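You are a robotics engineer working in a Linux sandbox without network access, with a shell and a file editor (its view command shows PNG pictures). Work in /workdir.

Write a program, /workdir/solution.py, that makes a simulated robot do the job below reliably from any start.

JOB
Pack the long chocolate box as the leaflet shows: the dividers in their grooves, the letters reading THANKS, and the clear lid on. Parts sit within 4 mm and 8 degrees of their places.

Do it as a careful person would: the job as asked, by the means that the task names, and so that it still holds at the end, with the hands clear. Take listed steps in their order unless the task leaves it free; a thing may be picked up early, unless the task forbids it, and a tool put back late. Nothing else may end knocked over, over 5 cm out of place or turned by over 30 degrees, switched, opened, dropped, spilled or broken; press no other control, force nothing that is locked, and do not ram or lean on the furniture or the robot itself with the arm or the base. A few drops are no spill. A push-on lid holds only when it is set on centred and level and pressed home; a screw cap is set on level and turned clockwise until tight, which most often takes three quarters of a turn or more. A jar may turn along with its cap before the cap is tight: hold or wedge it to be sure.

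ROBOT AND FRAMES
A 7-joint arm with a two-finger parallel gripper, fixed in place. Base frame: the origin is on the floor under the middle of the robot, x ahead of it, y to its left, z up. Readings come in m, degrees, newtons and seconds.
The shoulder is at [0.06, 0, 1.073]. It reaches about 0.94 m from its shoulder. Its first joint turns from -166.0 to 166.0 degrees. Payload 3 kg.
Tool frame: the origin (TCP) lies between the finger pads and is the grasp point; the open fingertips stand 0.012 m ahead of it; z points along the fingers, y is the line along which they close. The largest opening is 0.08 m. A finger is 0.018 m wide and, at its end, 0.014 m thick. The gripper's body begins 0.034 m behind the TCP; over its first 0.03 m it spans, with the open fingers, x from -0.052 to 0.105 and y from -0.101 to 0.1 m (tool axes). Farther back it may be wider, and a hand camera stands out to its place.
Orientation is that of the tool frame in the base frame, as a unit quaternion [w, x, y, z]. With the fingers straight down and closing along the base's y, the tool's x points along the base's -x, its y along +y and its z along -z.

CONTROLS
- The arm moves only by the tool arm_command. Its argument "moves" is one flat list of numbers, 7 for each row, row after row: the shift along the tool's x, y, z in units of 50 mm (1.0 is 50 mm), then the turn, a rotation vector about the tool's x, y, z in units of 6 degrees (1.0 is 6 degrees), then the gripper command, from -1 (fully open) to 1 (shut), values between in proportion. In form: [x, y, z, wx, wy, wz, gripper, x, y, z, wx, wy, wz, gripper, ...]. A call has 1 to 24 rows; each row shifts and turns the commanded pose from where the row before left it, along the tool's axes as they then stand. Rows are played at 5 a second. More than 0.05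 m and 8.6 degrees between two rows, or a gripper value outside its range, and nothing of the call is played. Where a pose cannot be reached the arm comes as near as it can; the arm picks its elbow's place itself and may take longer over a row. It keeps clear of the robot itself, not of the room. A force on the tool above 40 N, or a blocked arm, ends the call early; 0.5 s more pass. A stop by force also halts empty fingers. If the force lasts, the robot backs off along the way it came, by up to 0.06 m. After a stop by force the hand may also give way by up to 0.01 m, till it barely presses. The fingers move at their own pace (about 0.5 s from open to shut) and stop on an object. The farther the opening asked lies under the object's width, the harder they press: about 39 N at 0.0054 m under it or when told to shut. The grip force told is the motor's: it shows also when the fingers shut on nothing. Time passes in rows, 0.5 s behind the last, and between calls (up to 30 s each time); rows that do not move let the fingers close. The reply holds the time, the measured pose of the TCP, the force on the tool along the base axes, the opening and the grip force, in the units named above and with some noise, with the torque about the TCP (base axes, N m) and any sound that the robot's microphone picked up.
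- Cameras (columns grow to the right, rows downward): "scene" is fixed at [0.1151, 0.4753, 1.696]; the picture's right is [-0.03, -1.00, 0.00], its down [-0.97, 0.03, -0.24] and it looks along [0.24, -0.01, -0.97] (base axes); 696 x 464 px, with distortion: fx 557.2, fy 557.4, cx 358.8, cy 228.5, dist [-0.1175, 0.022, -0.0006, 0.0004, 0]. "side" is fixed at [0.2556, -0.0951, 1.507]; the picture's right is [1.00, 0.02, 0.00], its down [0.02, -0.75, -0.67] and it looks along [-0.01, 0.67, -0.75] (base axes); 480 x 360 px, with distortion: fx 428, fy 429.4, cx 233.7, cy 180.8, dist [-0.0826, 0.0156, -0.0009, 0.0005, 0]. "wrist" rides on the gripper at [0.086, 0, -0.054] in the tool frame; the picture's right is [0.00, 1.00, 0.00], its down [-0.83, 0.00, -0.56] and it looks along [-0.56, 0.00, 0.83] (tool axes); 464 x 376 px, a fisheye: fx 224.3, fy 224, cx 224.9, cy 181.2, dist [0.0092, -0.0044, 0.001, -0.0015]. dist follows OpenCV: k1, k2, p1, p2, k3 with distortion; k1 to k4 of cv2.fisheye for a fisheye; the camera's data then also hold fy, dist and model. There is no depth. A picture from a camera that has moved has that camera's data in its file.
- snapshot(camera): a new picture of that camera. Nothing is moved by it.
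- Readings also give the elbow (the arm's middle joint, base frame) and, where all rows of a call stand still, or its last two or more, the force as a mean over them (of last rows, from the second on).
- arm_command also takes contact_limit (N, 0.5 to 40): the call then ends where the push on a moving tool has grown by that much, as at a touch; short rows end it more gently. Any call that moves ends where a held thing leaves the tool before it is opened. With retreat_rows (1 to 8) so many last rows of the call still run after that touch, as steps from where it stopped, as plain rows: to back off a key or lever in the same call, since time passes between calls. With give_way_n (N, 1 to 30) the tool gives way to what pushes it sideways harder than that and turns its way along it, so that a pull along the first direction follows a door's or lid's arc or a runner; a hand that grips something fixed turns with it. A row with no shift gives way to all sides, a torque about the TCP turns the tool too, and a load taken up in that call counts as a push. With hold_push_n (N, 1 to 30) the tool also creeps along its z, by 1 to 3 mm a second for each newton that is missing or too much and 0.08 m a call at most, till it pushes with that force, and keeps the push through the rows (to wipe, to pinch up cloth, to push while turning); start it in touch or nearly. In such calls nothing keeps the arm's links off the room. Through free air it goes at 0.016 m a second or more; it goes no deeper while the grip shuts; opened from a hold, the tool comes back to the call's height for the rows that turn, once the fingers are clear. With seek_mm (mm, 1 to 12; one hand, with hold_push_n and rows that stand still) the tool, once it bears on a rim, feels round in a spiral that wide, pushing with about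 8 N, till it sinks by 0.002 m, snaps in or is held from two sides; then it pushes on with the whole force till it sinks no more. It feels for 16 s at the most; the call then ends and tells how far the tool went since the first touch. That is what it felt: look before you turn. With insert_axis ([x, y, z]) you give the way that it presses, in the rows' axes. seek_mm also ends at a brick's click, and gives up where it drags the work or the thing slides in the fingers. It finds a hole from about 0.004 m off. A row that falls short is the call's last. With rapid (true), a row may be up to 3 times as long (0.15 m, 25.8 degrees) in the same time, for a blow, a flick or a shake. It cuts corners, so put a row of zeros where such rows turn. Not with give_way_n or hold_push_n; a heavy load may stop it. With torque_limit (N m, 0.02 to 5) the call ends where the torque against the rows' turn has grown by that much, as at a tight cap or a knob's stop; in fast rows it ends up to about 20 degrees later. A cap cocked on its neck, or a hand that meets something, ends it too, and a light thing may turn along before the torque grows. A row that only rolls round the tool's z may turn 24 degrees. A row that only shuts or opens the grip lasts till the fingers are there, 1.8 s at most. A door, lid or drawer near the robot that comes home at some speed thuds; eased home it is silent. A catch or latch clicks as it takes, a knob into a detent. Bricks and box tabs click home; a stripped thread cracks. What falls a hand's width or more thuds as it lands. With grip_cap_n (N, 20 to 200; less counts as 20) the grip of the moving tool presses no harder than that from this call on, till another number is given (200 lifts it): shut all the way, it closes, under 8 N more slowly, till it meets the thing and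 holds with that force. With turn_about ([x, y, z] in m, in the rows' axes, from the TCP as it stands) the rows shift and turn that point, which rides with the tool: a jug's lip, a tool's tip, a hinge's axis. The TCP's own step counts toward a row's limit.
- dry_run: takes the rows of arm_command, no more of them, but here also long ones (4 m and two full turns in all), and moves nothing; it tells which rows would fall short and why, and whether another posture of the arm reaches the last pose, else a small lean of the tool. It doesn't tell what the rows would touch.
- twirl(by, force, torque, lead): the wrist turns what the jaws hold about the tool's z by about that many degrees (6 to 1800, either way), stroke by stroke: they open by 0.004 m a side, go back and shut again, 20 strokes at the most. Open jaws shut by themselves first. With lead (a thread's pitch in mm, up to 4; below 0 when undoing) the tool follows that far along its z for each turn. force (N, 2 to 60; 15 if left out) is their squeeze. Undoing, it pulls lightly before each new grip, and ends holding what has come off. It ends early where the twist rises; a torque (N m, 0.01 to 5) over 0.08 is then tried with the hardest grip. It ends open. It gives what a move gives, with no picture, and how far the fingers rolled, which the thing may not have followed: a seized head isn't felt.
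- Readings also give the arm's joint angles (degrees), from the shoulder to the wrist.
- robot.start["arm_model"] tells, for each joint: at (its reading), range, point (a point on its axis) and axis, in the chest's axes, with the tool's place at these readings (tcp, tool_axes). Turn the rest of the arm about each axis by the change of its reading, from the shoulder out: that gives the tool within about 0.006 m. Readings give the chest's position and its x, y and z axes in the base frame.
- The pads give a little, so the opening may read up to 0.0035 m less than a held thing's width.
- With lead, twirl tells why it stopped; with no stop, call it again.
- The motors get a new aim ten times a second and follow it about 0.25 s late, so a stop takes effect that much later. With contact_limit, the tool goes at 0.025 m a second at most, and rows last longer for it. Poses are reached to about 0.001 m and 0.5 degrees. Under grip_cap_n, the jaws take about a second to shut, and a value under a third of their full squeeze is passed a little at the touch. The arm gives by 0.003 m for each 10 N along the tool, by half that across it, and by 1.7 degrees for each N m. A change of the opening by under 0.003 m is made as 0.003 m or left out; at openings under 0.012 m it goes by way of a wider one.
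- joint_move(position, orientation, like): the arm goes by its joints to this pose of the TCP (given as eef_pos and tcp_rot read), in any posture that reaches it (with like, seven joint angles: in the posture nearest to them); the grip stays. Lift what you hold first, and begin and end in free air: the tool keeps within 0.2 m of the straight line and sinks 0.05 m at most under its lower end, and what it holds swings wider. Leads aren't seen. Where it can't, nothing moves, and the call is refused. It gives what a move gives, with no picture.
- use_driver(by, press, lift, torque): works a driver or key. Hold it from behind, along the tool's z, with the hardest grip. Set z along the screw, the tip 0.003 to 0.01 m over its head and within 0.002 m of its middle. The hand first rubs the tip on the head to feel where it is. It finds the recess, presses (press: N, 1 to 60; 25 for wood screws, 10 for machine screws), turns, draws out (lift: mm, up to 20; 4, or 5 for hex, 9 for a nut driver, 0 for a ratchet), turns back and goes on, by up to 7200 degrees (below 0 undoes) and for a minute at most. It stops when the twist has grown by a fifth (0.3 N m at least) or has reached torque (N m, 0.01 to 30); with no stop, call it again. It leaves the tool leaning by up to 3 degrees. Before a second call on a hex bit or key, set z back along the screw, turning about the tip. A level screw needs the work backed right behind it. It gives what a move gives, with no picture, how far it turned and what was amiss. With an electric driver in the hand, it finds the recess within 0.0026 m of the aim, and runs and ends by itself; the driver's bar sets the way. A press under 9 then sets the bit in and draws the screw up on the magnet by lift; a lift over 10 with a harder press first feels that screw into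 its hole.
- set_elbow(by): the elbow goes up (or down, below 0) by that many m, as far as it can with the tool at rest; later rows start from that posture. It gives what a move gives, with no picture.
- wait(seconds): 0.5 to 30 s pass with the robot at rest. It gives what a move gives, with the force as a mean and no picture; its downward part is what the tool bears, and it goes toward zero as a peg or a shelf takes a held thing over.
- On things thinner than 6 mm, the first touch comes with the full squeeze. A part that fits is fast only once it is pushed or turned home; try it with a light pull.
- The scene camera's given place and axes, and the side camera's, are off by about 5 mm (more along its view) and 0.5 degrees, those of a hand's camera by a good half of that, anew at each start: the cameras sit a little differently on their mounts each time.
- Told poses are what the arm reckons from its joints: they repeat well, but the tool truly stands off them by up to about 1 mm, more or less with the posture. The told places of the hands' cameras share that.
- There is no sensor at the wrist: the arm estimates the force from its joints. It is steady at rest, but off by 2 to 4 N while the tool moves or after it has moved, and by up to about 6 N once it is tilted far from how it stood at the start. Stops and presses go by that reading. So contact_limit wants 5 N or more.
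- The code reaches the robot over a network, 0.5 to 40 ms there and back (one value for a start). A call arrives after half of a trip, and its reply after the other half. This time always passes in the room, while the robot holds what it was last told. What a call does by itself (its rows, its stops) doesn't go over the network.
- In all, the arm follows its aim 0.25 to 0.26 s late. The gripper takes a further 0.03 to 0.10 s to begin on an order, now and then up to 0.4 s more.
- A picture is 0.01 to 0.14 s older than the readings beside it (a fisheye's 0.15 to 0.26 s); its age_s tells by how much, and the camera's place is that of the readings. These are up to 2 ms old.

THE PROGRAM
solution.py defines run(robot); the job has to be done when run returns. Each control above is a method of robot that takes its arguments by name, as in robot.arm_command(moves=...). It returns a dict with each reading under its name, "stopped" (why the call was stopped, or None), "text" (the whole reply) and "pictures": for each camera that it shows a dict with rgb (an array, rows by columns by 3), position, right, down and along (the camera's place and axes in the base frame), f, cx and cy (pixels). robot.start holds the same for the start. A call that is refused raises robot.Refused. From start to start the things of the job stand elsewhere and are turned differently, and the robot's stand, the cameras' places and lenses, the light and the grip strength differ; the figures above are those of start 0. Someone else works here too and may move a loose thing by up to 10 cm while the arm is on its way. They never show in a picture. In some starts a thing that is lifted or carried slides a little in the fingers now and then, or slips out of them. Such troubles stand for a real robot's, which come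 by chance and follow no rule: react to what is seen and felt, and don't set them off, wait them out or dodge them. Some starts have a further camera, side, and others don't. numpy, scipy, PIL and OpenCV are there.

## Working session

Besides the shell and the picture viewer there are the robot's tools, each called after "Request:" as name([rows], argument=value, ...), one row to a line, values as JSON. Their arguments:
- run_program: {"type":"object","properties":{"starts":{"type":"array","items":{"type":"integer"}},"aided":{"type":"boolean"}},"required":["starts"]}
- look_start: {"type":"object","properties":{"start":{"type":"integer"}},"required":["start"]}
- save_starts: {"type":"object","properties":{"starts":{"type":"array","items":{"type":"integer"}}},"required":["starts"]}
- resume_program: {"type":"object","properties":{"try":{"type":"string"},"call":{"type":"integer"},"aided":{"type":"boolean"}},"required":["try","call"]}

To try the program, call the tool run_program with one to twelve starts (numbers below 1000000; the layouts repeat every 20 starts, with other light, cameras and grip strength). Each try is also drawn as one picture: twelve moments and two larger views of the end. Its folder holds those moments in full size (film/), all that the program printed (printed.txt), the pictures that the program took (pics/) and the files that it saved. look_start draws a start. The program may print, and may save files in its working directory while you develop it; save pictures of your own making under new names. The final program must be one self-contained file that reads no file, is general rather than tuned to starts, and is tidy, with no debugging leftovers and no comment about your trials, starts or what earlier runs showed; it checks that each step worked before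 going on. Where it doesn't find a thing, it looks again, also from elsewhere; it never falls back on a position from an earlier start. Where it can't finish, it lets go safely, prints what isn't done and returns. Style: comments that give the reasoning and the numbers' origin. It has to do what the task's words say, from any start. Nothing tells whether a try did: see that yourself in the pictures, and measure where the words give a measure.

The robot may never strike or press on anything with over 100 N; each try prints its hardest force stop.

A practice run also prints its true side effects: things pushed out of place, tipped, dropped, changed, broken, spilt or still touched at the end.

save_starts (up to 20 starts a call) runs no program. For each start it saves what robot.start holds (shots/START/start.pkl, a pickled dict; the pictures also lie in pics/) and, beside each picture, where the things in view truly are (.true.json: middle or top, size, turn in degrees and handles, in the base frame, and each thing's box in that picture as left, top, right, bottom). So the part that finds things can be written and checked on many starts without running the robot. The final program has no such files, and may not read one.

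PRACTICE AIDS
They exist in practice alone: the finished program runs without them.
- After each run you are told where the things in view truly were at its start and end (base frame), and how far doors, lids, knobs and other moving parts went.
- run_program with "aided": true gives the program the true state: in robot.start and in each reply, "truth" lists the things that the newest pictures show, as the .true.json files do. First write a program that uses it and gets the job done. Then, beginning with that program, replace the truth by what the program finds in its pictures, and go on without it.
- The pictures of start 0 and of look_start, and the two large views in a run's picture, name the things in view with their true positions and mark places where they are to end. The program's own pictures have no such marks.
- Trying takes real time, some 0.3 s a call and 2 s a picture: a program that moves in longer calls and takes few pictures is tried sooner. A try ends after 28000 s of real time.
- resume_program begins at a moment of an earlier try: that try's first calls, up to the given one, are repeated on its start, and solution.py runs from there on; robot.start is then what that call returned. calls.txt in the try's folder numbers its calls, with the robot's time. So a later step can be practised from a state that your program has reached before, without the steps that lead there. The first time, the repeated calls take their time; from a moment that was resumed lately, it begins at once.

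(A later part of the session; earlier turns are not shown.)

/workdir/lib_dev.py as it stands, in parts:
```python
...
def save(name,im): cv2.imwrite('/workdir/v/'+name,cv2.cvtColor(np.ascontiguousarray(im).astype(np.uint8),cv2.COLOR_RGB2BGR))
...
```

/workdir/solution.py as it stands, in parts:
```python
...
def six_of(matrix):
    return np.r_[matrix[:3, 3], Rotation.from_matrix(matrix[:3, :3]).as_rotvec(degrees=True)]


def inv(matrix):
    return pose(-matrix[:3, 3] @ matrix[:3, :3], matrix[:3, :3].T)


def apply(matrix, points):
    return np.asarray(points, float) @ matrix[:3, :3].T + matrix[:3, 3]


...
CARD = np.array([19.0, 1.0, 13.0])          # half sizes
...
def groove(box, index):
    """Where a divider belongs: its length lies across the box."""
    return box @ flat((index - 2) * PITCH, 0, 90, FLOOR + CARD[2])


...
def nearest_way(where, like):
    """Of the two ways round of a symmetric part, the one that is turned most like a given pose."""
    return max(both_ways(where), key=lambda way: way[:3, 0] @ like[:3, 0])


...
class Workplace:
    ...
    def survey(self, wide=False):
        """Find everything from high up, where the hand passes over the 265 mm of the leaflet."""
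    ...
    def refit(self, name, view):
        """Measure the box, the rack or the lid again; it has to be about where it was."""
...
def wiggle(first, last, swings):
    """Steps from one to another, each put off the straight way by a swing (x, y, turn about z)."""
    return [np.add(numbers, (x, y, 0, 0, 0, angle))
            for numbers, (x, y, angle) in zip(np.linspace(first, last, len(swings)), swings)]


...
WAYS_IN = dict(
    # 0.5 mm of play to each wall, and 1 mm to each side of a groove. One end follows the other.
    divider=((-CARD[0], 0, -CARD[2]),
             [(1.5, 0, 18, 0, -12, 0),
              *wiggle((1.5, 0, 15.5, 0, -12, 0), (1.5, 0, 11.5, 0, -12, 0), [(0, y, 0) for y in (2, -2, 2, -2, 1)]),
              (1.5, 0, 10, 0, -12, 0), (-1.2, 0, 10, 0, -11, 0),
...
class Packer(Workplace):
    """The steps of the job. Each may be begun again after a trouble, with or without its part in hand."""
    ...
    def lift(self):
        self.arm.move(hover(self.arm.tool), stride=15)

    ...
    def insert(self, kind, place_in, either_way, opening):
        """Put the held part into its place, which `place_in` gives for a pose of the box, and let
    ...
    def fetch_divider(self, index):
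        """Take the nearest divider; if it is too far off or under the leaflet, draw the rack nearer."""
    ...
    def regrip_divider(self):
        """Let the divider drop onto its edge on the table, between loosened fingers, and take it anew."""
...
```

```bash
cd /workdir && cat src/f_arm.py src/g_job.py; ls runs/018_start105/pics runs/019_start115/pics; cat dev/snap.py; cat build.py
```

```text
# ------------------------------------------------------------------------------------------ arm

class Trouble(Exception):
    """A step did not go as planned; the message says how."""


def polar(tool):
    """A tool pose as (radius, azimuth, height, spin, pitch, roll). The spin is the heading of the
    tool's x less the azimuth. The last joint can't go round: it leaves out spins of 25 to 80."""
    heading, pitch, roll = Rotation.from_matrix((tool @ DOWN)[:3, :3]).as_euler('ZYX', degrees=True)
    towards = azimuth(tool[:3, 3])
    return np.array([np.linalg.norm((tool[:3, 3] - SHOULDER)[:2]), towards, tool[2, 3],
                     (heading - towards - 52) % 360 + 52, -pitch, roll])


def from_polar(radius, towards, height, spin, pitch, roll):
    return (flat(*SHOULDER[:2], towards) @ flat(radius, 0, spin, height) @ DOWN @ turn(y=pitch) @ turn(x=roll))


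def wrist_of(tool):
    """The wrist's centre: 207 mm behind the TCP and 88 mm off the tool's axis, on the robot's side."""
    behind = apply(tool, (0, 0, -207))
    inward = SHOULDER - behind
    inward -= tool[:3, 2] * (inward @ tool[:3, 2])
    return behind + 88 * inward / np.linalg.norm(inward)


def in_reach(tool):
    """A quick test, with the links of the arm's model: 327 and 393 mm. Folded, they put the wrist
    205 mm from the shoulder; the hand tips outward by 33 degrees past the forearm at the most."""
    radius, towards, _, spin, _, _ = polar(tool)
    wrist = wrist_of(tool) - SHOULDER
    span = np.linalg.norm(wrist)
    if not (205 < span < 712 and 85 < spin < 380):
        return False
    forearm = 12 + np.degrees(np.arccos((393 ** 2 + span ** 2 - 327 ** 2) / (2 * 393 * span)) - np.arcsin(wrist[2] / span))
    dip = np.degrees(np.arccos(tool[:3, 2] @ flat(0, 0, towards)[:3, 0]))
    # The hand has to stay 100 mm from the middle of the robot's base.
    return dip > forearm - 28 and (
        radius > 300 or np.linalg.norm(apply(tool, HAND)[:, :2] - SHOULDER[:2], axis=1).min() > 100)


# What stands out behind the fingers: the body, the camera on its bracket, and the flange.
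HAND = np.vstack([Block((-34, -101, -110), (34, 101, -34)).surface(12),
                  Block((-52, -45, -90), (105, 45, -34)).surface(12),
                  Block((-50, -50, -260), (50, 50, -110)).surface(35)])
# The wrist and the end of the forearm, around the wrist's centre: x points away from the robot.
FOREARM = Block((-200, -130, -60), (60, 130, 60)).surface(30)


@lru_cache(None)
def finger_points(opening):
    return np.vstack([block.surface(6) for block in hand_blocks(opening)[1:]])


class Surroundings:
    """What the hand has to keep clear of: low things, the tall leaflet, and the parts being worked
    on, which only the fingers may come near."""

    def __init__(self, low=(), tall=(), worked=()):
        self.low, self.tall, self.worked = low, tall, worked

    def clear(self, tool, opening, held=None):
        body, fingers = apply(tool, HAND), apply(tool, finger_points(opening))
        points = np.vstack([body, fingers] + ([held.moved(tool).surface(10)] if held else []))
        wrist = wrist_of(tool)
        forearm = apply(flat(*wrist[:2], azimuth(wrist), wrist[2]), FOREARM)
        # The leaflet is given more room than the rest, since it is only measured from afar.
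        tests = ((self.low, points[points[:, 2] < 50], 2), (self.worked, body[body[:, 2] < 50], 2),
                 (self.tall, np.vstack([points, forearm]), 7))
        return fingers[:, 2].min() > 1 and body[:, 2].min() > 6 and all(
            block.gap(near).min(initial=99) > room for blocks, near, room in tests for block in blocks)


GRIP_FORCE = 20         # N, the gentlest grip there is: the parts are card, chocolate and thin plastic
EMPTY = 0.7             # the opening of shut fingers reads 0.2, and 1.5 on a divider
CARRY_HEIGHT = 72       # of the TCP; what it holds then passes 12 mm over the tallest loose part


class Arm:
    """Moves the tool to poses. It ends some 0.5 mm off the commanded one; about half of such a miss
    lasts and half is chance, so the next move takes out half of it."""

    def __init__(self, robot):
        self.robot, self.opening = robot, 80
        self.read(robot.start)
        self.origin = self.tool         # where the next move is reckoned from

    def read(self, reply):
        w, x, y, z = reply['tcp_rot']
        self.tool = pose(np.multiply(reply['eef_pos'], 1000) - (0, 0, TABLE_HEIGHT),
                         Rotation.from_quat([x, y, z, w]).as_matrix())
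        self.width, self.force = 1000 * reply['grip_width'], np.array(reply['force'])

    def row(self, change):
        six = six_of(change)
        return [*six[:3] / 50, *six[3:] / 6, 1 - self.opening / 40]

    def play(self, rows, **limits):
        """Play rows; returns why the arm stopped short, or None."""
        for first in range(0, len(rows), 24):
            reply = self.robot.arm_command(moves=[float(x) for row in rows[first:first + 24] for x in row],
                                           grip_cap_n=GRIP_FORCE, **limits)
            self.read(reply)
            if reply['stopped']:
                self.origin = self.tool
                return reply['stopped']
        return None

    def move(self, *goals, stride=45, touch=None):
        """Go straight from goal to goal, by `stride` mm a row. With `touch` (N) the move ends at a
        contact, and then returns False."""
        rows, here = [], self.origin
        for goal in goals:
            start, six = here, six_of(inv(here) @ goal)
            count = int(max(np.linalg.norm(six[:3]) / stride, np.linalg.norm(six[3:]) / min(8, stride))) + 1
            for i in range(count):
                there = start @ step(six * (i + 1) / count)
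                rows.append(self.row(inv(here) @ there))
                here = there
        stopped = self.play(rows + [self.row(np.eye(4))], **({'contact_limit': touch} if touch else {}))
        if 'left the tool' in (stopped or '') or self.opening == 0 and self.width < EMPTY:
            raise Trouble('the part slipped out of the fingers')
        if stopped and not (touch and 'as much as was asked' in stopped):
            raise Trouble(f'the arm stopped: {stopped}')
        if not stopped and distance(self.tool, here) > 8:
            self.origin = self.tool
            raise Trouble('the arm fell short')
        if not stopped:
            self.origin = here @ step(six_of(inv(here) @ self.tool) / 2)
        return not stopped

    def set_opening(self, opening):
        self.opening = opening
        self.play([self.row(np.eye(4))] * 2)

    def accepts(self, goals):
        """Whether the arm itself finds the whole way in reach."""
        rows = [self.row(inv(a) @ b) for a, b in zip([self.tool, *goals], goals)]
        try:
            return not self.robot.dry_run(moves=[float(x) for row in rows for x in row]).get('would fall short')
        except self.robot.Refused:
            return False

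    def routes(self, goal, around, held=None):
        """Free ways to a pose, the lowest first. They swing round the shoulder, so that the last
        joint never has to pass its stop, and draw in towards the robot where the leaflet is near."""
        start, end = polar(self.tool), polar(goal)
        end[1] = start[1] + wrap(end[1] - start[1])
        for height, inward in ((CARRY_HEIGHT, 0), (CARRY_HEIGHT, 50), (100, 0), (100, 100), (140, 50),
                               (140, 150), (220, 100), (330, 0)):
            corners = [start, start.copy(), start.copy(), end.copy(), end.copy(), end]
            for corner in corners[1:-1]:
                corner[2] = max(corner[2], height)
            for corner in corners[2:-2]:
                corner[0] = max(corner[0] - inward, 300 if inward else 0)
            way = []
            for a, b in zip(corners, corners[1:]):
                units = np.abs(b - a) * (1 / 60, a[0] / 57.3 / 60, 1 / 120, 1 / 21, 1 / 15, 1 / 15)
                count = int(np.ceil(np.linalg.norm(units) - 0.02))
                way += [from_polar(*(a + (b - a) * (i + 1) / count)) for i in range(count)]
            if all(around.clear(tool, self.opening, held) for tool in way):
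                yield way or [goal]

    def way_to(self, goal, around, held=None):
        return next((way for way in self.routes(goal, around, held)
                     if self.accepts(way[::-1][::len(way) // 24 + 1][::-1])), None)


# ------------------------------------------------------------------------------------ workplace

STEADY = (1.5, 1.5, 0.7, 0.3, 0.3, 0.6)     # how far a standing part seems to move from view to view


def groove(box, index):
    """Where a divider belongs: its length lies across the box."""
    return box @ flat((index - 2) * PITCH, 0, 90, FLOOR + CARD[2])


def slot(rack, index):
    return rack @ shift(0, (index - 2) * 36, 10 + CARD[2])


def cell(box, letter):
    return box @ shift((WORD.index(letter) - 2.5) * PITCH, 0, FLOOR + LETTER[2])


def lid_seat(box):
    """The lid goes over the walls and stands on the base."""
    return box @ shift(z=FLOOR + LID[2])


def half_size(name):
    return dict(divider=CARD, lid=LID, rack=PLATE).get(name, LETTER)


def both_ways(where):
    return [where, where @ turn(z=180)]


def nearest_way(where, like):
    """Of the two ways round of a symmetric part, the one that is turned most like a given pose."""
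    return max(both_ways(where), key=lambda way: way[:3, 0] @ like[:3, 0])


def hover(tool):
    return raised(tool, max(CARRY_HEIGHT + 3 - tool[2, 3], 20))


class NoWay(Trouble):
    """None of the poses asked for can be got to."""


class Missing(Trouble):
    """A part is not where it was last seen."""

    def __init__(self, name):
        super().__init__(f'the {name} is not to be seen')
        self.name = name


class Parts(dict):
    """The poses of the things on the table, by name."""

    def __missing__(self, name):
        raise Missing(name)


class Workplace:
    """What is known of the things on the table, and the ways to find out more."""

    def __init__(self, robot):
        self.robot, self.arm, self.mount, self.parts = robot, Arm(robot), MOUNT, Parts()
        self.grooves, self.cells, self.slots = set(), set(), set(range(5))      # those that are filled
        self.held = self.grip = None        # the name of the held part, and its pose in the tool frame
        self.chart = self.bare = None
        # The fixed camera is aimed at the middle of the work.
        scene = robot.start['pictures']['scene']
        eye = np.multiply(scene['position'], 1000) - (0, 0, TABLE_HEIGHT)
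        self.centre = (eye - np.multiply(scene['along'], eye[2] / scene['along'][2]))[:2]

    def blocks(self, *names):
        blocks = []
        for name in names:
            where = self.parts.get(name)
            if where is None:
                continue
            if name == 'leaflet':
                blocks += LEAFLET.at(where)
            elif name == 'box':
                blocks += BOX.at(where) + [Block(-CARD, CARD, groove(where, i)) for i in self.grooves]
                blocks += [Block(-LETTER, LETTER, cell(where, letter)) for letter in self.cells]
            elif name == 'rack':
                blocks += RACK.at(where) + [Block(-CARD, CARD, slot(where, i)) for i in self.slots]
            elif name == 'lid':
                blocks.append(Block(-LID, LID, where))
            else:                   # a loose letter, however it may be turned or propped up
                blocks.append(centred(19, 19, 0, 35, flat(*where[:2, 3], 0)))
        return blocks

    def others(self, *names):
        return self.blocks(*(name for name in self.parts if name not in names))

    def around(self, *worked):
        return Surroundings(self.others('leaflet', *worked), self.blocks('leaflet'), self.blocks(*worked))

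    def held_block(self):
        return self.held and Block(-half_size(self.held), half_size(self.held), self.grip)

    def feasible(self, tool, opening, *worked):
        """Whether the hand can come down to this pose from above."""
        if not (in_reach(tool) and in_reach(hover(tool))):
            return False
        around = self.around(*worked)
        return around.clear(tool, opening) and around.clear(hover(tool), opening)

    def free(self, tool):
        return in_reach(tool) and self.around().clear(tool, self.arm.opening, self.held_block())

    def go(self, tools):
        """Go to the first of these poses that there is a free way to."""
        for tool in filter(self.free, tools):
            way = self.arm.way_to(tool, self.around(), self.held_block())
            if way:
                self.arm.move(*way)
                return
        raise NoWay('there is no free way')

    def look(self):
        picture = self.robot.snapshot(camera='wrist')['pictures']['wrist']
        view = View(picture, self.arm.width, self.mount, 1)
        view.balance(table_gain(view, view.tool[:2, 3]))
        if self.held and self.held != 'lid':
            view.hand.append(self.held_block().moved(view.tool).grown(1))
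        return view

    def look_from(self, tools):
        self.go(tools)
        return self.look()

    def look_over(self, tool, aside=0):
        """Look at a place with the hand turned as it is to work there. Where there is room, the
        hand stands back, so that the camera looks steeply down and a held part hides nothing."""
        frame = levelled(hover(tool))
        return self.look_from(frame @ shift(-back, side, up) @ inv(frame) @ hover(tool) for side in (aside, 0)
                              for back, up in ((50, 0), (25, 0), (25, 25), (0, 0), (-25, 25)))

    def viewpoints(self, point, reach, pitches, spins):
        """Poses from which the camera has a point in the middle of its picture, that far away."""
        return [flat(*point[:2], azimuth(point) + spin, point[2]) @ DOWN @ turn(y=pitch)
                @ shift(*-MOUNT[:3, 3] - reach * MOUNT[:3, 2]) for pitch in pitches for spin in spins]

    def survey(self, wide=False):
        """Find everything from high up, where the hand passes over the 265 mm of the leaflet."""
        self.arm.move(raised(self.arm.tool, max(CARRY_HEIGHT - self.arm.tool[2, 3], 0)))
        if 'leaflet' not in self.parts:
            self.arm.move(raised(self.arm.tool, max(310 - self.arm.tool[2, 3], 0)))
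        towards = azimuth(self.centre)
        radius = np.clip(np.linalg.norm(self.centre - SHOULDER[:2]) - 30, 380, 600)
        spots = [(170, 0), (0, 0), (-170, 0)] + wide * [(-330, 60), (-110, 120), (110, 120), (330, 60)]
        views = [self.look_from(from_polar(radius - back - more, towards + swing, 310, 180 - swing, 15, 0)
                                for more in (0, 60)) for aside, back in spots for swing in [np.degrees(aside / radius)]]
        self.chart = Chart(views, self.centre)
        if self.mount is MOUNT:
            self.find('leaflet', self.chart)
            self.find('box', self.chart)
            self.calibrate()
            self.chart = Chart(views, self.centre)
        for name in ('leaflet', 'box', 'rack', 'lid', *WORD):
            if name != self.held and name not in self.cells:
                self.find(name, self.chart)
        self.bare = bare_table(self.chart)

    def find(self, name, chart):
        """Look a part up on a chart; returns whether it is there."""
        taken = np.zeros(chart.xy.shape[:2], bool)
        for other, x, y in (('box', 122, 38), ('rack', 38, 98)):
            if name not in (other, 'box') and other in self.parts:
                taken |= chart.covered(self.parts[other], x, y)
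        if name == 'leaflet':
            where = find_leaflet(chart)
            chart.hide([] if where is None else LEAFLET.at(where)[:1])
        elif name in WORD:
            on_table = ndimage.distance_transform_edt(~bare_table(chart)) * chart.CELL < 80
            places = find_letter(chart, name, on_table & ~taken)
            where = flat(*places[0], 0, 15) if places else None
        else:
            where = dict(box=find_box, rack=find_rack, lid=find_lid)[name](chart, taken)
            if where is not None:
                # The slots and cells keep their numbers; at first, the word is to read from the
                # side that the leaflet is read from.
                like = self.parts.get(name, self.parts.get('leaflet', flat(0, 0, azimuth(self.centre) - 90)))
                where = nearest_way(where, like)
        if where is not None:
            self.parts[name] = where
        return where is not None

    def search(self, name):
        """Look for a part around where it was, and failing that on the whole table."""
        if name in self.parts and self.mount is not MOUNT:
            point = self.parts[name][:3, 3]
            with suppress(NoWay):
                views = [self.look_from(self.viewpoints(point, 270, (15, 0, 35), spins))
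                         for spins in ((210, 180, 250, 290), (150, 180, 110))]
                chart = Chart(views, point[:2])
                chart.hide(self.blocks('leaflet')[:1])
                if self.find(name, chart):
                    return
        self.survey(wide=True)

    def calibrate(self):
        """Find the camera's true place on the hand: seen with the hand turned and tipped in
        different ways, the box has to stay where it is."""
        views, box = list(self.chart.views), self.parts['box']
        for reach, pitches, spins in ((230, (25, 12, 0), (180, 200, 160)), (190, (0, 25), (110, 130, 150)),
                                      (190, (0, 25), (200, 180, 220)), (190, (25, 0), (290, 260, 230))):
            with suppress(NoWay):
                views.append(self.look_from(self.viewpoints(box[:3, 3], reach, pitches, spins)))
        fits = [fit(BOX, [view], box, (4, 4, 3, 0.5, 0.5, 1), self.blocks('leaflet'), 12) for view in views]
        good = [(view, where) for view, (where, share) in zip(views, fits) if share > 0.55]
        if len(good) < 5:
            raise Missing('box')
        self.mount, self.parts['box'] = fit_mount(BOX, *zip(*good), flat(*box[:2, 3], heading_of(box)))
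        for view in views:
            view.mount = self.mount

    def refit(self, name, view):
        """Measure the box, the rack or the lid again; it has to be about where it was."""
        last, others = self.parts[name], self.others(name, 'lid')
        if name == 'lid':
            where, share = fit_lid(view, flat(*last[:2, 3], heading_of(last), LID[2]), (2, 3, 0.7, 0.3, 0.3, 2), others)
        else:                   # what it holds hides some of its edges, and goes along with it
            model = copy.copy(BOX if name == 'box' else RACK)
            model.blocks = [block.moved(inv(last)) for block in self.blocks(name)]
            where, share = fit(model, [view], flat(*last[:2, 3], heading_of(last)), STEADY, others, 10)
        if share < 0.58:
            raise Missing(name)
        self.parts[name] = levelled(where)
        return self.parts[name]

    def measure_letter(self, letter):
        """A loose letter's full pose, from two views or more, and whether its strokes were seen."""
        near = self.parts[letter][:3, 3]
        blocks = self.blocks('box', 'rack', 'leaflet')
        spots = [(35, 55), (35, -55), (100, 50), (100, -50), (15, 0)]       # of the camera, from the letter
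        spins = np.clip(polar(self.arm.tool)[3], 130, 330), 180, 230, 130, 280, 350
        for pitch, spin in product((0, 15, 30, -15), spins):
            frame, lean = flat(*near[:2], azimuth(near) + spin, 90), DOWN @ turn(y=pitch)
            tools = list(filter(self.free, (frame @ shift(x - apply(lean, MOUNT[:3, 3])[0], y) @ lean for x, y in spots)))
            if len(tools) > 2:
                break
        silhouettes = []
        for tool in tools:
            silhouette = Silhouette(self.look_from([tool]), letter, near, blocks)
            if not silhouette.found:
                continue
            silhouettes.append(silhouette)
            near = silhouette.at_height(15)
            if len(silhouettes) > 1:
                where, read, share = letter_pose(letter, silhouettes, near, blocks)
                if share > 0.55 and (read or tool is tools[-1]):
                    self.parts[letter] = where
                    return where, read
        raise Missing(letter)

runs/018_start105/pics:
125_wrist.json
125_wrist.png

runs/019_start115/pics:
125_wrist.json
125_wrist.png
def run(robot):
    print(robot.start['force'], robot.start['text'][:330])
    robot.snapshot(camera='wrist')
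import glob,sys
src=''.join(open(f).read() for f in sorted(glob.glob('/workdir/src/[a-y]_*.py')))
open('/workdir/main.py','w').write(src.rstrip()+'\n')
extra=''.join('\n\n'+open(f'/workdir/dev/{n}.py').read() for n in sys.argv[1:])
if len(sys.argv)>1 or 'def run(' in src: open('/workdir/solution.py','w').write(src.rstrip()+'\n'+extra)
```

```bash
cd /workdir && cat lib_dev.py rp.py ls.py tr.sh dev/log.py; python - <<'E'
from PIL import Image
a=[Image.open(f'runs/{r}/pics/125_wrist.png') for r in ('018_start105','019_start115')]
w,h=a[0].size
o=Image.new('RGB',(1600,800))
for i,im in enumerate(a):
    o.paste(im.crop((135,120,315,300)).resize((800,800),Image.BICUBIC),(800*i,0))
o.save('v/a.png')
E
```

```text
import pickle, json, numpy as np, cv2
def load(n): return pickle.load(open(f'/workdir/shots/{n}/start.pkl','rb'))
def truth(n,c='scene'): return json.load(open(f'/workdir/shots/{n}/pics/000_{c}.true.json'))['things']
def save(name,im): cv2.imwrite('/workdir/v/'+name,cv2.cvtColor(np.ascontiguousarray(im).astype(np.uint8),cv2.COLOR_RGB2BGR))
def up(im,k): return cv2.resize(im,None,fx=k,fy=k,interpolation=cv2.INTER_CUBIC)
from scipy.spatial.transform import Rotation as Rot
def Rq(q): return Rot.from_quat([q[1],q[2],q[3],q[0]]).as_matrix()
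def grid(ims,n):
    ims=list(ims)
    while len(ims)%n: ims.append(np.zeros_like(ims[0]))
    return np.vstack([np.hstack(ims[i:i+n]) for i in range(0,len(ims),n)])
import glob,os
def rundir(k): return sorted(glob.glob(f'/workdir/runs/{k:03d}_*'))
def pics(d,cam='wrist'):
    out=[]
    for f in sorted(glob.glob(f'{d}/pics/*_{cam}.json'),key=lambda f:int(os.path.basename(f).split('_')[0])):
        p=json.load(open(f)); p={k:(np.array(v) if isinstance(v,list) else v) for k,v in p.items()}
        p['rgb']=cv2.imread(f[:-4]+'png')[...,::-1].copy(); p['n']=int(os.path.basename(f).split('_')[0]); out.append(p)
    return out
def alltruth(n):
    d={}
    for k in (n%20,n%20+20,n%20+40):
        for c in ('scene','side','wrist'):
            for t in truth(k,c):
                if 'yaw' in t: d[(t['name'],tuple(t['centre']))]=t
    return list(d.values())
from lib_dev import *
import main as M
from main import *
np.set_printoptions(suppress=True,linewidth=200)
class Run:
    def __init__(s,d):
        s.d=glob.glob(f'/workdir/runs/{d}*')[0]; s.P=pics(s.d); f=glob.glob(s.d+'/**/fits.pkl',recursive=True); s.F=pickle.load(open(f[0],'rb')) if f else []
    def view(s,t):
        v=View(s.P[t[0]],t[1],t[2],t[3]); v.number=t[0]; return v
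    def get(s,i):
        f=s.F[i]; B=lambda l:[Block(-h,h,fr) for fr,h in l]
        m=Model.__new__(Model); m.__dict__.update(f['model']); m.blocks=B(m.blocks)
        return m,[s.view(t) for t in f['views']],f['guess'],f['sigma'],B(f['blocks']),f['reach']
    def list(s,a=0,b=None):
        for i,f in list(enumerate(s.F))[a:b]: print(i,f['caller'],[t[0] for t in f['views']],len(f['model']['points']),round(f['out'][1],2),six_of(inv(f['guess'])@f['out'][0]).round(1),'z',f['out'][0][2,3].round(1))
def overlay(m,v,W,blocks=(),k=3,pad=25,size=None):
    im=up(v.rgb.clip(0,255).astype(np.uint8),k).copy()
    i,px,n,sl=edge_profiles(m,v,W,blocks,2)
    if len(i):
        off,f=nearest_edges(sl,2)
        for p,o,ok in zip(px,off,f): cv2.circle(im,(int((p[0]+.5)*k*16-8),int((p[1]+.5)*k*16-8)),20,(0,255,0) if ok and abs(o)<.9 else (255,0,0),-1,cv2.LINE_AA,4)
    else: px=v.project(W[None,:3,3])
    if size:
        c=((px.min(0)+px.max(0))/2*k).astype(int); im=cv2.copyMakeBorder(im,size[1],size[1],size[0],size[0],0); im=im[c[1]+size[1]//2:c[1]+size[1]*3//2,c[0]+size[0]//2:c[0]+size[0]*3//2].copy()
    cv2.putText(im,str(getattr(v,'number','')),(4,16),0,.55,(255,255,0),1)
    return im
def shows(r,idx,k=2.5,size=(800,500),cols=2):
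    ims=[]
    for i in idx:
        m,vs,g,s,b,_=r.get(i); ims.append(overlay(m,vs[-1],r.F[i]['out'][0],b,k,size=size))
    save('a.png',grid(ims,cols))
class FakeArm:
    opening=80
def packer(parts,**k):
    p=Packer.__new__(Packer); p.arm=FakeArm(); p.parts=Parts(parts); p.grooves=set(); p.cells=set(); p.slots=set(range(5)); p.held=p.grip=None; p.__dict__.update(k); return p
def state(d,i):
    s=pickle.load(open(glob.glob(f'/workdir/runs/{d}*')[0]+'/state.pkl','rb'))
    if i is None: return [(k,x['call'],x['what']) for k,x in enumerate(s)]
    s=dict(s[i]); p=packer(s.pop('parts'),**s); p.arm.tool=s['tool']; p.chart=Chart([],s['centre']); return p
import sys,re
from rp import *
# ls.py run [pattern] [a] [b]
r=Run(sys.argv[1]); pat=sys.argv[2] if len(sys.argv)>2 else ''
a,b=(int(x) for x in (sys.argv[3:]+['0','9999'][len(sys.argv[3:]):]))
for i,f in list(enumerate(r.F))[a:b]:
    c='/'.join(f['caller'].split('/')[-2:])
    if re.search(pat,c): print(i,c,'p'+','.join(str(t[0]) for t in f['views']),f"{f['out'][1]:.2f}",' '.join(f'{x:.1f}' for x in six_of(inv(f['guess'])@f['out'][0])))
#!/bin/bash
# tr.sh run first last
grep -v dry_run /workdir/runs/$1/trace.txt | paste -sd' ' | sed 's/ \([0-9]* pic[0-9]\)/\n\1/g' | sed 's/arm_command //; s/  */ /g; s/rows=0 t=None.*//; s/place_[a-z]*\///; s/: the force on the tool changed by as much as was asked[^m]*mm[^m]*/ TOUCH /; s/look_over\/look_from/lo/; s/\/move//' | awk -v a=$2 -v b=$3 '$1>=a && $1<=b' | cut -c1-220
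import pickle as _pk, traceback as _tb, copy as _cp
_LOG=[]; _N=[0]; _CALL=[0]
_look=Workplace.look
def _lk(self,*a,**k):
    v=_look(self,*a,**k); _N[0]+=1; v.number=_N[0]; v.opening=self.arm.width; v.gain=np.median(v.rgb[100:250,100:350].reshape(-1,3)/np.maximum(v.picture['rgb'][100:250,100:350].reshape(-1,3),1),0); return v
Workplace.look=_lk
_mv=Arm.move
def _move(self,*g,**k):
    try: return _mv(self,*g,**k)
    finally:
        with open('trace.txt','a') as o: o.write(f"      miss {six_of(inv(g[-1])@self.tool).round(1)}\n")
Arm.move=_move
_fit=fit
def fit(model,views,guess,sigma,blocks=(),reach=8):
    vs=[(v.number,v.opening,v.mount.copy(),v.gain) for v in views]
    r=_fit(model,views,guess,sigma,blocks,reach)
    _LOG.append(dict(model=dict(model.__dict__,blocks=[(b.frame,b.half) for b in model.blocks]),views=vs,guess=guess,sigma=sigma,blocks=[(b.frame,b.half) for b in blocks],reach=reach,out=r,caller='/'.join(f.name for f in _tb.extract_stack()[-4:-1])))
    return r
_STATE=[]
_att=Packer.attempt
def attempt(self,action,*a):
    _STATE.append(dict(call=_CALL[0],what=(action.__name__,*a),parts=dict(self.parts),grooves=set(self.grooves),cells=set(self.cells),slots=set(self.slots),mount=self.mount,tool=self.arm.tool,bare=self.bare,centre=self.centre))
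    return _att(self,action,*a)
Packer.attempt=attempt
_run=run
class _R:
    def __init__(s,r): s._r=r; s.start=r.start; s.Refused=r.Refused
    def __getattr__(s,n):
        def f(**k):
            r=getattr(s._r,n)(**k); _CALL[0]+=1
            with open('trace.txt','a') as o:
                o.write(f"{_CALL[0]} pic{_N[0]+(n=='snapshot')} {n} {'/'.join(f.name for f in _tb.extract_stack()[7:-1] if f.name not in ('attempt','_move','play','_lk','look','<genexpr>'))} rows={len(k.get('moves',[]))//7} t={r.get('time_s')} p={r.get('eef_pos')} f={r.get('force')} w={r.get('grip_width')} {r.get('stopped') or ''} {r['text'][:200] if r.get('would fall short') else ''} {r.get('sound') or r.get('sounds') or ''}\n")
            return r
        return f
def run(robot):
    np.set_printoptions(suppress=True,linewidth=200)
    open('trace.txt','w').close()
    try: _run(_R(robot))
    finally: _pk.dump(_LOG,open('fits.pkl','wb')); _pk.dump(_STATE,open('state.pkl','wb'))
```

View /workdir/v/a.png

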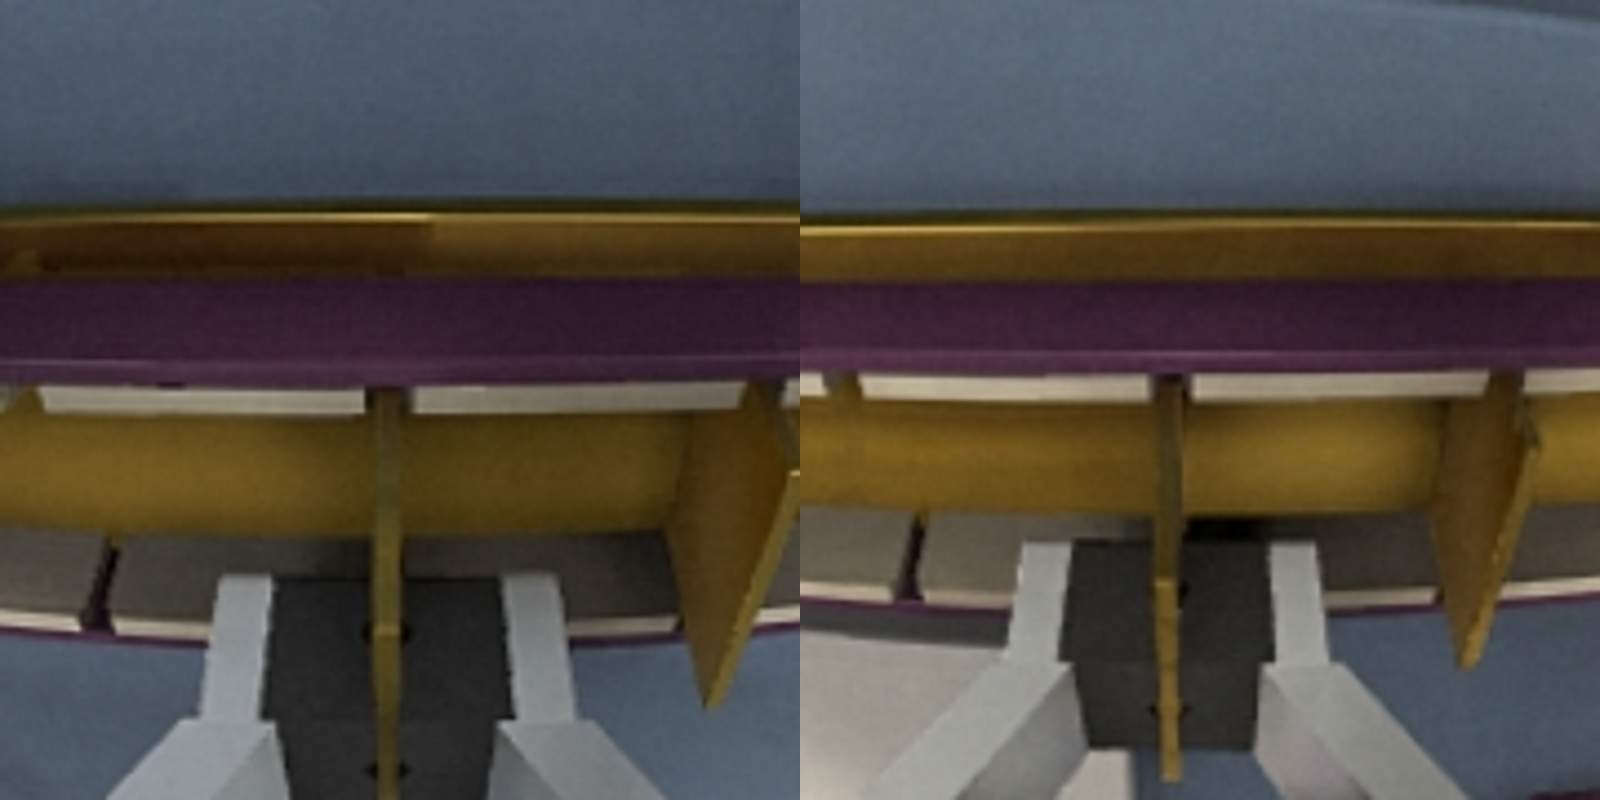

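```bash
cd /workdir && cat > dev/ins.py <<'E'
def _variants():
    head=[(1.5, 0, 18, 0, -12, 0), *wiggle((1.5, 0, 15.5, 0, -12, 0), (1.5, 0, 11.5, 0, -12, 0), [(0, y, 0) for y in (2, -2, 2, -2, 1)])]
    B=head+[(1.5,0,10,0,-12,0),(-0.8,0,10,0,-10,0),(-4.3,0,10,0,-2.5,0),(-4.3,0,8,0,-1,0),(-4,0,1,0,0,0)]
    E=head+[(1.5,2.3,10,0,-12,-1.1),(-0.8,2.7,10,0,-10,-1.1),(-4.3,3.3,10,0,-2.5,-1.1),(-4.3,2.6,8,0,-1,0),(-4,2.3,1,0,0,0)]
    c=np.array((-CARD[0],0,-CARD[2]))
    m=lambda w:[np.multiply(s,(-1,-1,1,1,-1,1)) for s in w]
    return dict(B=(c,B),Bm=(c*(-1,1,1),m(B)),E=(c,E),Em=(c*(-1,1,1),m(E)))
def run(robot):
    np.set_printoptions(suppress=True,linewidth=200)
    p=Packer(robot); p.survey(); p.fetch_divider(2)
    V=_variants(); names=['E','Bm','B','Em']
    real=p.release
    seen=[]; refit=p.refit
    def rf(n,v):
        r=refit(n,v); seen.append(r); return r
    p.refit=rf
    last=None; out=open('ins.txt','w')
    for k in range(24):
        name=names[k%4]; index=k%5; WAYS_IN['divider']=V[name]
        try:
            if p.jolted: p.release=real; p.regrip_divider()
        except Trouble as t:
            print('regrip',t); break
        p.release=lambda o: p.lift()
        del seen[:]
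        try:
            pl=p.insert('divider',partial(groove,index=index),True,14); res='ok'
        except Trouble as t:
            res=str(t); pl=None
        if last and seen: 
            print('   moved',six_of(inv(last[0])@last[2](seen[0],last[0]))[[0,1,5]].round(1),'yc',last[1],file=out)
        print(name,index,res,file=out,end='' if pl is not None else '\n',flush=True)
        last=None
        if pl is not None:
            last=(pl,round(-apply(inv(pl),seen[-1][:3,3])[1]),lambda b,like,i=index: nearest_way(groove(b,i),like))
        if 'slipped' in res: break
    p.release=real
E
python build.py ins && tail -3 solution.py
```

```text
            last=(pl,round(-apply(inv(pl),seen[-1][:3,3])[1]),lambda b,like,i=index: nearest_way(groove(b,i),like))
        if 'slipped' in res: break
    p.release=real
```

Request:
run_program(starts=[105,115,116,117,118,119])

```text
start 105: the program ran to its end; ended at 277 s after 388 calls; force stops 0; side effects: ch divider1 is still touched; picture: runs/020_start105/film.png
truly, at the start (base frame, m): long chocolate box middle [0.394, -0.182, 0.729], turned -65.0 degrees; card divider middle [0.523, -0.041, 0.743], turned -149.0 degrees; card divider middle [0.541, -0.072, 0.743], turned -149.0 degrees; card divider middle [0.56, -0.102, 0.743], turned -149.0 degrees; card divider middle [0.579, -0.133, 0.743], turned -149.0 degrees; card divider middle [0.598, -0.164, 0.743], turned -149.0 degrees; pink letter chocolate middle [0.151, -0.29, 0.732], turned -153.0 degrees; yellow letter chocolate middle [0.177, -0.229, 0.732], turned -4.0 degrees; green letter chocolate middle [0.271, -0.244, 0.732], turned 60.0 degrees; blue letter chocolate middle [0.381, -0.494, 0.732], turned -7.0 degrees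; orange letter chocolate middle [0.217, -0.464, 0.736], turned -140.0 degrees; purple letter chocolate middle [0.395, -0.327, 0.732], turned 138.0 degrees; clear chocolate box lid middle [0.505, -0.32, 0.736], turned -131.0 degrees; divider rack middle [0.56, -0.102, 0.729], turned -149.0 degrees; setting board middle [0.257, -0.391, 0.724], turned -134.0 degrees; chocolate leaflet middle [0.618, -0.443, 0.853], turned -135.0 degrees
truly, at the end (base frame, m): long chocolate box middle [0.37, -0.188, 0.729], turned -69.0 degrees; card divider middle [0.383, -0.221, 0.785], turned -159.0 degrees; card divider middle [0.541, -0.072, 0.743], turned -149.0 degrees; card divider middle [0.56, -0.102, 0.743], turned -149.0 degrees; card divider middle [0.579, -0.133, 0.743], turned -149.0 degrees; card divider middle [0.598, -0.164, 0.743], turned -149.0 degrees; pink letter chocolate middle [0.151, -0.29, 0.732], turned -153.0 degrees; yellow letter chocolate middle [0.177, -0.229, 0.732], turned -4.0 degrees; green letter chocolate middle [0.271, -0.244, 0.732], turned 60.0 degrees; blue letter chocolate middle [0.381, -0.494, 0.732], turned -7.0 degrees; orange letter chocolate middle [0.217, -0.464, 0.736], turned -140.0 degrees; purple letter chocolate middle [0.395, -0.327, 0.732], turned 138.0 degrees; clear chocolate box lid middle [0.505, -0.32, 0.736], turned -131.0 degrees; setting board middle [0.257, -0.391, 0.724], turned -134.0 degrees; divider rack middle [0.56, -0.102, 0.729], turned -149.0 degrees; chocolate leaflet middle [0.618, -0.443, 0.853], turned -135.0 degrees

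start 115: the program ran to its end; ended at 341 s after 255 calls; force stops 0; side effects: ch divider1 is still touched; picture: runs/020_start115/film.png
truly, at the start (base frame, m): long chocolate box middle [0.297, 0.354, 0.729], turned 139.0 degrees; card divider middle [0.144, 0.644, 0.743], turned -32.0 degrees; card divider middle [0.163, 0.675, 0.743], turned -32.0 degrees; card divider middle [0.182, 0.705, 0.743], turned -32.0 degrees; card divider middle [0.201, 0.736, 0.743], turned -32.0 degrees; card divider middle [0.22, 0.767, 0.743], turned -32.0 degrees; pink letter chocolate middle [0.35, 0.494, 0.732], turned 130.0 degrees; yellow letter chocolate middle [0.35, 0.57, 0.732], turned 109.0 degrees; green letter chocolate middle [0.25, 0.516, 0.732], turned 123.0 degrees; blue letter chocolate middle [0.251, 0.601, 0.732], turned -30.0 degrees; orange letter chocolate middle [0.168, 0.527, 0.732], turned 174.0 degrees; purple letter chocolate middle [0.529, 0.423, 0.74], turned -137.0 degrees; clear chocolate box lid middle [0.411, 0.638, 0.736], turned -42.0 degrees; divider rack middle [0.182, 0.705, 0.729], turned -32.0 degrees; setting board middle [0.48, 0.395, 0.724], turned -42.0 degrees
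truly, at the end (base frame, m): long chocolate box middle [0.284, 0.342, 0.729], turned 141.0 degrees; card divider middle [0.312, 0.32, 0.785], turned -128.0 degrees; card divider middle [0.162, 0.674, 0.743], turned -32.0 degrees; card divider middle [0.181, 0.704, 0.743], turned -32.0 degrees; card divider middle [0.2, 0.735, 0.743], turned -32.0 degrees; card divider middle [0.219, 0.766, 0.743], turned -32.0 degrees; pink letter chocolate middle [0.35, 0.494, 0.732], turned 130.0 degrees; yellow letter chocolate middle [0.35, 0.57, 0.732], turned 109.0 degrees; green letter chocolate middle [0.25, 0.516, 0.732], turned 123.0 degrees; blue letter chocolate middle [0.251, 0.601, 0.732], turned -30.0 degrees; orange letter chocolate middle [0.168, 0.527, 0.732], turned 174.0 degrees; purple letter chocolate middle [0.529, 0.423, 0.74], turned -137.0 degrees; clear chocolate box lid middle [0.411, 0.638, 0.736], turned -42.0 degrees; setting board middle [0.48, 0.395, 0.724], turned -42.0 degrees; divider rack middle [0.181, 0.704, 0.729], turned -32.0 degrees

start 116: the program ran to its end; ended at 360 s after 275 calls; force stops 0; side effects: ch divider1 is still touched; picture: runs/020_start116/film.png
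truly, at the start (base frame, m): long chocolate box middle [0.401, -0.257, 0.729], turned -136.0 degrees; card divider middle [0.458, 0.023, 0.743], turned -144.0 degrees; card divider middle [0.479, -0.006, 0.743], turned -144.0 degrees; card divider middle [0.5, -0.035, 0.743], turned -144.0 degrees; card divider middle [0.521, -0.064, 0.743], turned -144.0 degrees; card divider middle [0.542, -0.094, 0.743], turned -144.0 degrees; pink letter chocolate middle [0.176, -0.271, 0.732], turned -7.0 degrees; yellow letter chocolate middle [0.321, -0.239, 0.732], turned -98.0 degrees; green letter chocolate middle [0.226, -0.228, 0.732], turned -35.0 degrees; blue letter chocolate middle [0.347, -0.518, 0.732], turned 13.0 degrees; orange letter chocolate middle [0.403, -0.352, 0.732], turned 140.0 degrees; purple letter chocolate middle [0.334, -0.125, 0.732], turned -16.0 degrees; clear chocolate box lid middle [0.505, -0.334, 0.736], turned -134.0 degrees; divider rack middle [0.5, -0.035, 0.729], turned -144.0 degrees; chocolate leaflet middle [0.593, -0.471, 0.853], turned -135.0 degrees
truly, at the end (base frame, m): long chocolate box middle [0.397, -0.265, 0.729], turned -141.0 degrees; card divider middle [0.369, -0.287, 0.785], turned 130.0 degrees; card divider middle [0.542, -0.094, 0.743], turned -144.0 degrees; pink letter chocolate middle [0.176, -0.271, 0.732], turned -7.0 degrees; yellow letter chocolate middle [0.321, -0.239, 0.732], turned -98.0 degrees; green letter chocolate middle [0.226, -0.228, 0.732], turned -35.0 degrees; blue letter chocolate middle [0.347, -0.518, 0.732], turned 13.0 degrees; orange letter chocolate middle [0.403, -0.352, 0.732], turned 140.0 degrees; purple letter chocolate middle [0.334, -0.125, 0.732], turned -16.0 degrees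; clear chocolate box lid middle [0.505, -0.334, 0.736], turned -134.0 degrees; setting board middle [0.262, -0.396, 0.724], turned -135.0 degrees; chocolate leaflet middle [0.593, -0.471, 0.853], turned -135.0 degrees; divider rack middle [0.5, -0.035, 0.729], turned -144.0 degrees
truly, parts that move: top small-parts cabinet drawer slides from 0 (shut) to 315 (open) mm: 0 at the start, 0 to 0 on the way, 0 at the end

start 117: the program ran to its end; ended at 376 s after 274 calls; force stops 0; side effects: ch divider1 is still touched; picture: runs/020_start117/film.png
truly, at the start (base frame, m): long chocolate box middle [0.375, 0.427, 0.729], turned 52.0 degrees; card divider middle [0.158, 0.615, 0.743], turned -77.0 degrees; card divider middle [0.193, 0.624, 0.743], turned -77.0 degrees; card divider middle [0.228, 0.632, 0.743], turned -77.0 degrees; card divider middle [0.263, 0.64, 0.743], turned -77.0 degrees; card divider middle [0.298, 0.649, 0.743], turned -77.0 degrees; pink letter chocolate middle [0.472, 0.329, 0.74], turned 0.0 degrees; yellow letter chocolate middle [0.435, 0.232, 0.732], turned 124.0 degrees; green letter chocolate middle [0.36, 0.539, 0.732], turned 117.0 degrees; blue letter chocolate middle [0.664, 0.439, 0.732], turned -121.0 degrees; orange letter chocolate middle [0.611, 0.47, 0.732], turned -17.0 degrees; purple letter chocolate middle [0.267, 0.489, 0.732], turned -144.0 degrees; clear chocolate box lid middle [0.442, 0.612, 0.736], turned -45.0 degrees
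truly, at the end (base frame, m): long chocolate box middle [0.375, 0.427, 0.729], turned 49.0 degrees; card divider middle [0.352, 0.399, 0.785], turned -41.0 degrees; card divider middle [0.193, 0.624, 0.743], turned -77.0 degrees; card divider middle [0.228, 0.632, 0.743], turned -77.0 degrees; card divider middle [0.263, 0.64, 0.743], turned -77.0 degrees; card divider middle [0.298, 0.648, 0.743], turned -77.0 degrees; pink letter chocolate middle [0.472, 0.329, 0.74], turned 0.0 degrees; yellow letter chocolate middle [0.435, 0.232, 0.732], turned 124.0 degrees; green letter chocolate middle [0.36, 0.539, 0.732], turned 117.0 degrees; blue letter chocolate middle [0.664, 0.439, 0.732], turned -121.0 degrees; orange letter chocolate middle [0.611, 0.47, 0.732], turned -17.0 degrees; purple letter chocolate middle [0.267, 0.489, 0.732], turned -144.0 degrees; clear chocolate box lid middle [0.442, 0.612, 0.736], turned -45.0 degrees; setting board middle [0.502, 0.368, 0.724], turned -45.0 degrees; divider rack middle [0.228, 0.632, 0.729], turned -77.0 degrees; chocolate leaflet middle [0.565, 0.707, 0.853], turned -45.0 degrees

start 118: the program ran to its end; ended at 331 s after 247 calls; force stops 0; side effects: ch divider1 is still touched; picture: runs/020_start118/film.png
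truly, at the start (base frame, m): long chocolate box middle [0.331, 0.426, 0.729], turned -160.0 degrees; card divider middle [0.135, 0.627, 0.743], turned -33.0 degrees; card divider middle [0.155, 0.657, 0.743], turned -33.0 degrees; card divider middle [0.175, 0.688, 0.743], turned -33.0 degrees; card divider middle [0.194, 0.718, 0.743], turned -33.0 degrees; card divider middle [0.214, 0.748, 0.743], turned -33.0 degrees; pink letter chocolate middle [0.253, 0.291, 0.732], turned -20.0 degrees; yellow letter chocolate middle [0.63, 0.448, 0.732], turned 160.0 degrees; green letter chocolate middle [0.368, 0.217, 0.732], turned -112.0 degrees; blue letter chocolate middle [0.191, 0.46, 0.732], turned 106.0 degrees; orange letter chocolate middle [0.593, 0.409, 0.732], turned -129.0 degrees; purple letter chocolate middle [0.476, 0.231, 0.737], turned -44.0 degrees; clear chocolate box lid middle [0.407, 0.576, 0.736], turned -45.0 degrees; divider rack middle [0.175, 0.688, 0.729], turned -33.0 degrees
truly, at the end (base frame, m): long chocolate box middle [0.333, 0.421, 0.729], turned -164.0 degrees; card divider middle [0.367, 0.43, 0.783], turned -74.0 degrees; card divider middle [0.154, 0.657, 0.743], turned -33.0 degrees; card divider middle [0.174, 0.687, 0.743], turned -33.0 degrees; card divider middle [0.194, 0.717, 0.743], turned -33.0 degrees; card divider middle [0.213, 0.747, 0.743], turned -33.0 degrees; pink letter chocolate middle [0.253, 0.291, 0.732], turned -20.0 degrees; yellow letter chocolate middle [0.63, 0.448, 0.732], turned 160.0 degrees; green letter chocolate middle [0.368, 0.217, 0.732], turned -112.0 degrees; blue letter chocolate middle [0.191, 0.46, 0.732], turned 106.0 degrees; orange letter chocolate middle [0.593, 0.409, 0.732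], turned -129.0 degrees; purple letter chocolate middle [0.476, 0.231, 0.737], turned -44.0 degrees; clear chocolate box lid middle [0.407, 0.576, 0.736], turned -45.0 degrees; setting board middle [0.467, 0.332, 0.724], turned -45.0 degrees; chocolate leaflet middle [0.503, 0.686, 0.853], turned -47.0 degrees; divider rack middle [0.174, 0.687, 0.729], turned -33.0 degrees

start 119: the program ran to its end; ended at 113 s after 78 calls; force stops 0; side effects: none; picture: runs/020_start119/film.png
truly, at the start (base frame, m): long chocolate box middle [0.507, 0.18, 0.729], turned -90.0 degrees; card divider middle [0.494, 0.387, 0.743], turned -96.0 degrees; card divider middle [0.53, 0.383, 0.743], turned -96.0 degrees; card divider middle [0.565, 0.379, 0.743], turned -96.0 degrees; card divider middle [0.601, 0.375, 0.743], turned -96.0 degrees; card divider middle [0.637, 0.371, 0.743], turned -96.0 degrees; pink letter chocolate middle [0.435, 0.057, 0.732], turned 101.0 degrees; yellow letter chocolate middle [0.427, 0.254, 0.732], turned 167.0 degrees; green letter chocolate middle [0.639, -0.129, 0.739], turned -136.0 degrees; blue letter chocolate middle [0.612, 0.27, 0.732], turned 36.0 degrees; orange letter chocolate middle [0.588, 0.128, 0.732], turned -164.0 degrees; purple letter chocolate middle [0.583, 0.061, 0.732], turned -176.0 degrees; clear chocolate box lid middle [0.693, 0.173, 0.736], turned -90.0 degrees; setting board middle [0.55, -0.062, 0.724], turned -87.0 degrees
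truly, at the end (base frame, m): long chocolate box middle [0.511, 0.177, 0.729], turned -89.0 degrees; card divider middle [0.532, 0.162, 0.739], turned -180.0 degrees; card divider middle [0.529, 0.383, 0.743], turned -96.0 degrees; card divider middle [0.565, 0.379, 0.743], turned -96.0 degrees; card divider middle [0.601, 0.375, 0.743], turned -96.0 degrees; card divider middle [0.637, 0.371, 0.743], turned -96.0 degrees; pink letter chocolate middle [0.435, 0.057, 0.732], turned 101.0 degrees; yellow letter chocolate middle [0.427, 0.254, 0.732], turned 167.0 degrees; green letter chocolate middle [0.639, -0.129, 0.739], turned -136.0 degrees; blue letter chocolate middle [0.612, 0.27, 0.732], turned 36.0 degrees; orange letter chocolate middle [0.588, 0.128, 0.732], turned -164.0 degrees; purple letter chocolate middle [0.583, 0.061, 0.732], turned -176.0 degrees; clear chocolate box lid middle [0.693, 0.173, 0.736], turned -90.0 degrees; divider rack middle [0.565, 0.379, 0.729], turned -96.0 degrees; setting board middle [0.55, -0.062, 0.724], turned -87.0 degrees; chocolate leaflet middle [0.843, 0.158, 0.853], turned -91.0 degrees
truly, parts that move: top small-parts cabinet drawer slides from 0 (shut) to 315 (open) mm: 0 at the start, 0 to 0 on the way, 0 at the end
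```

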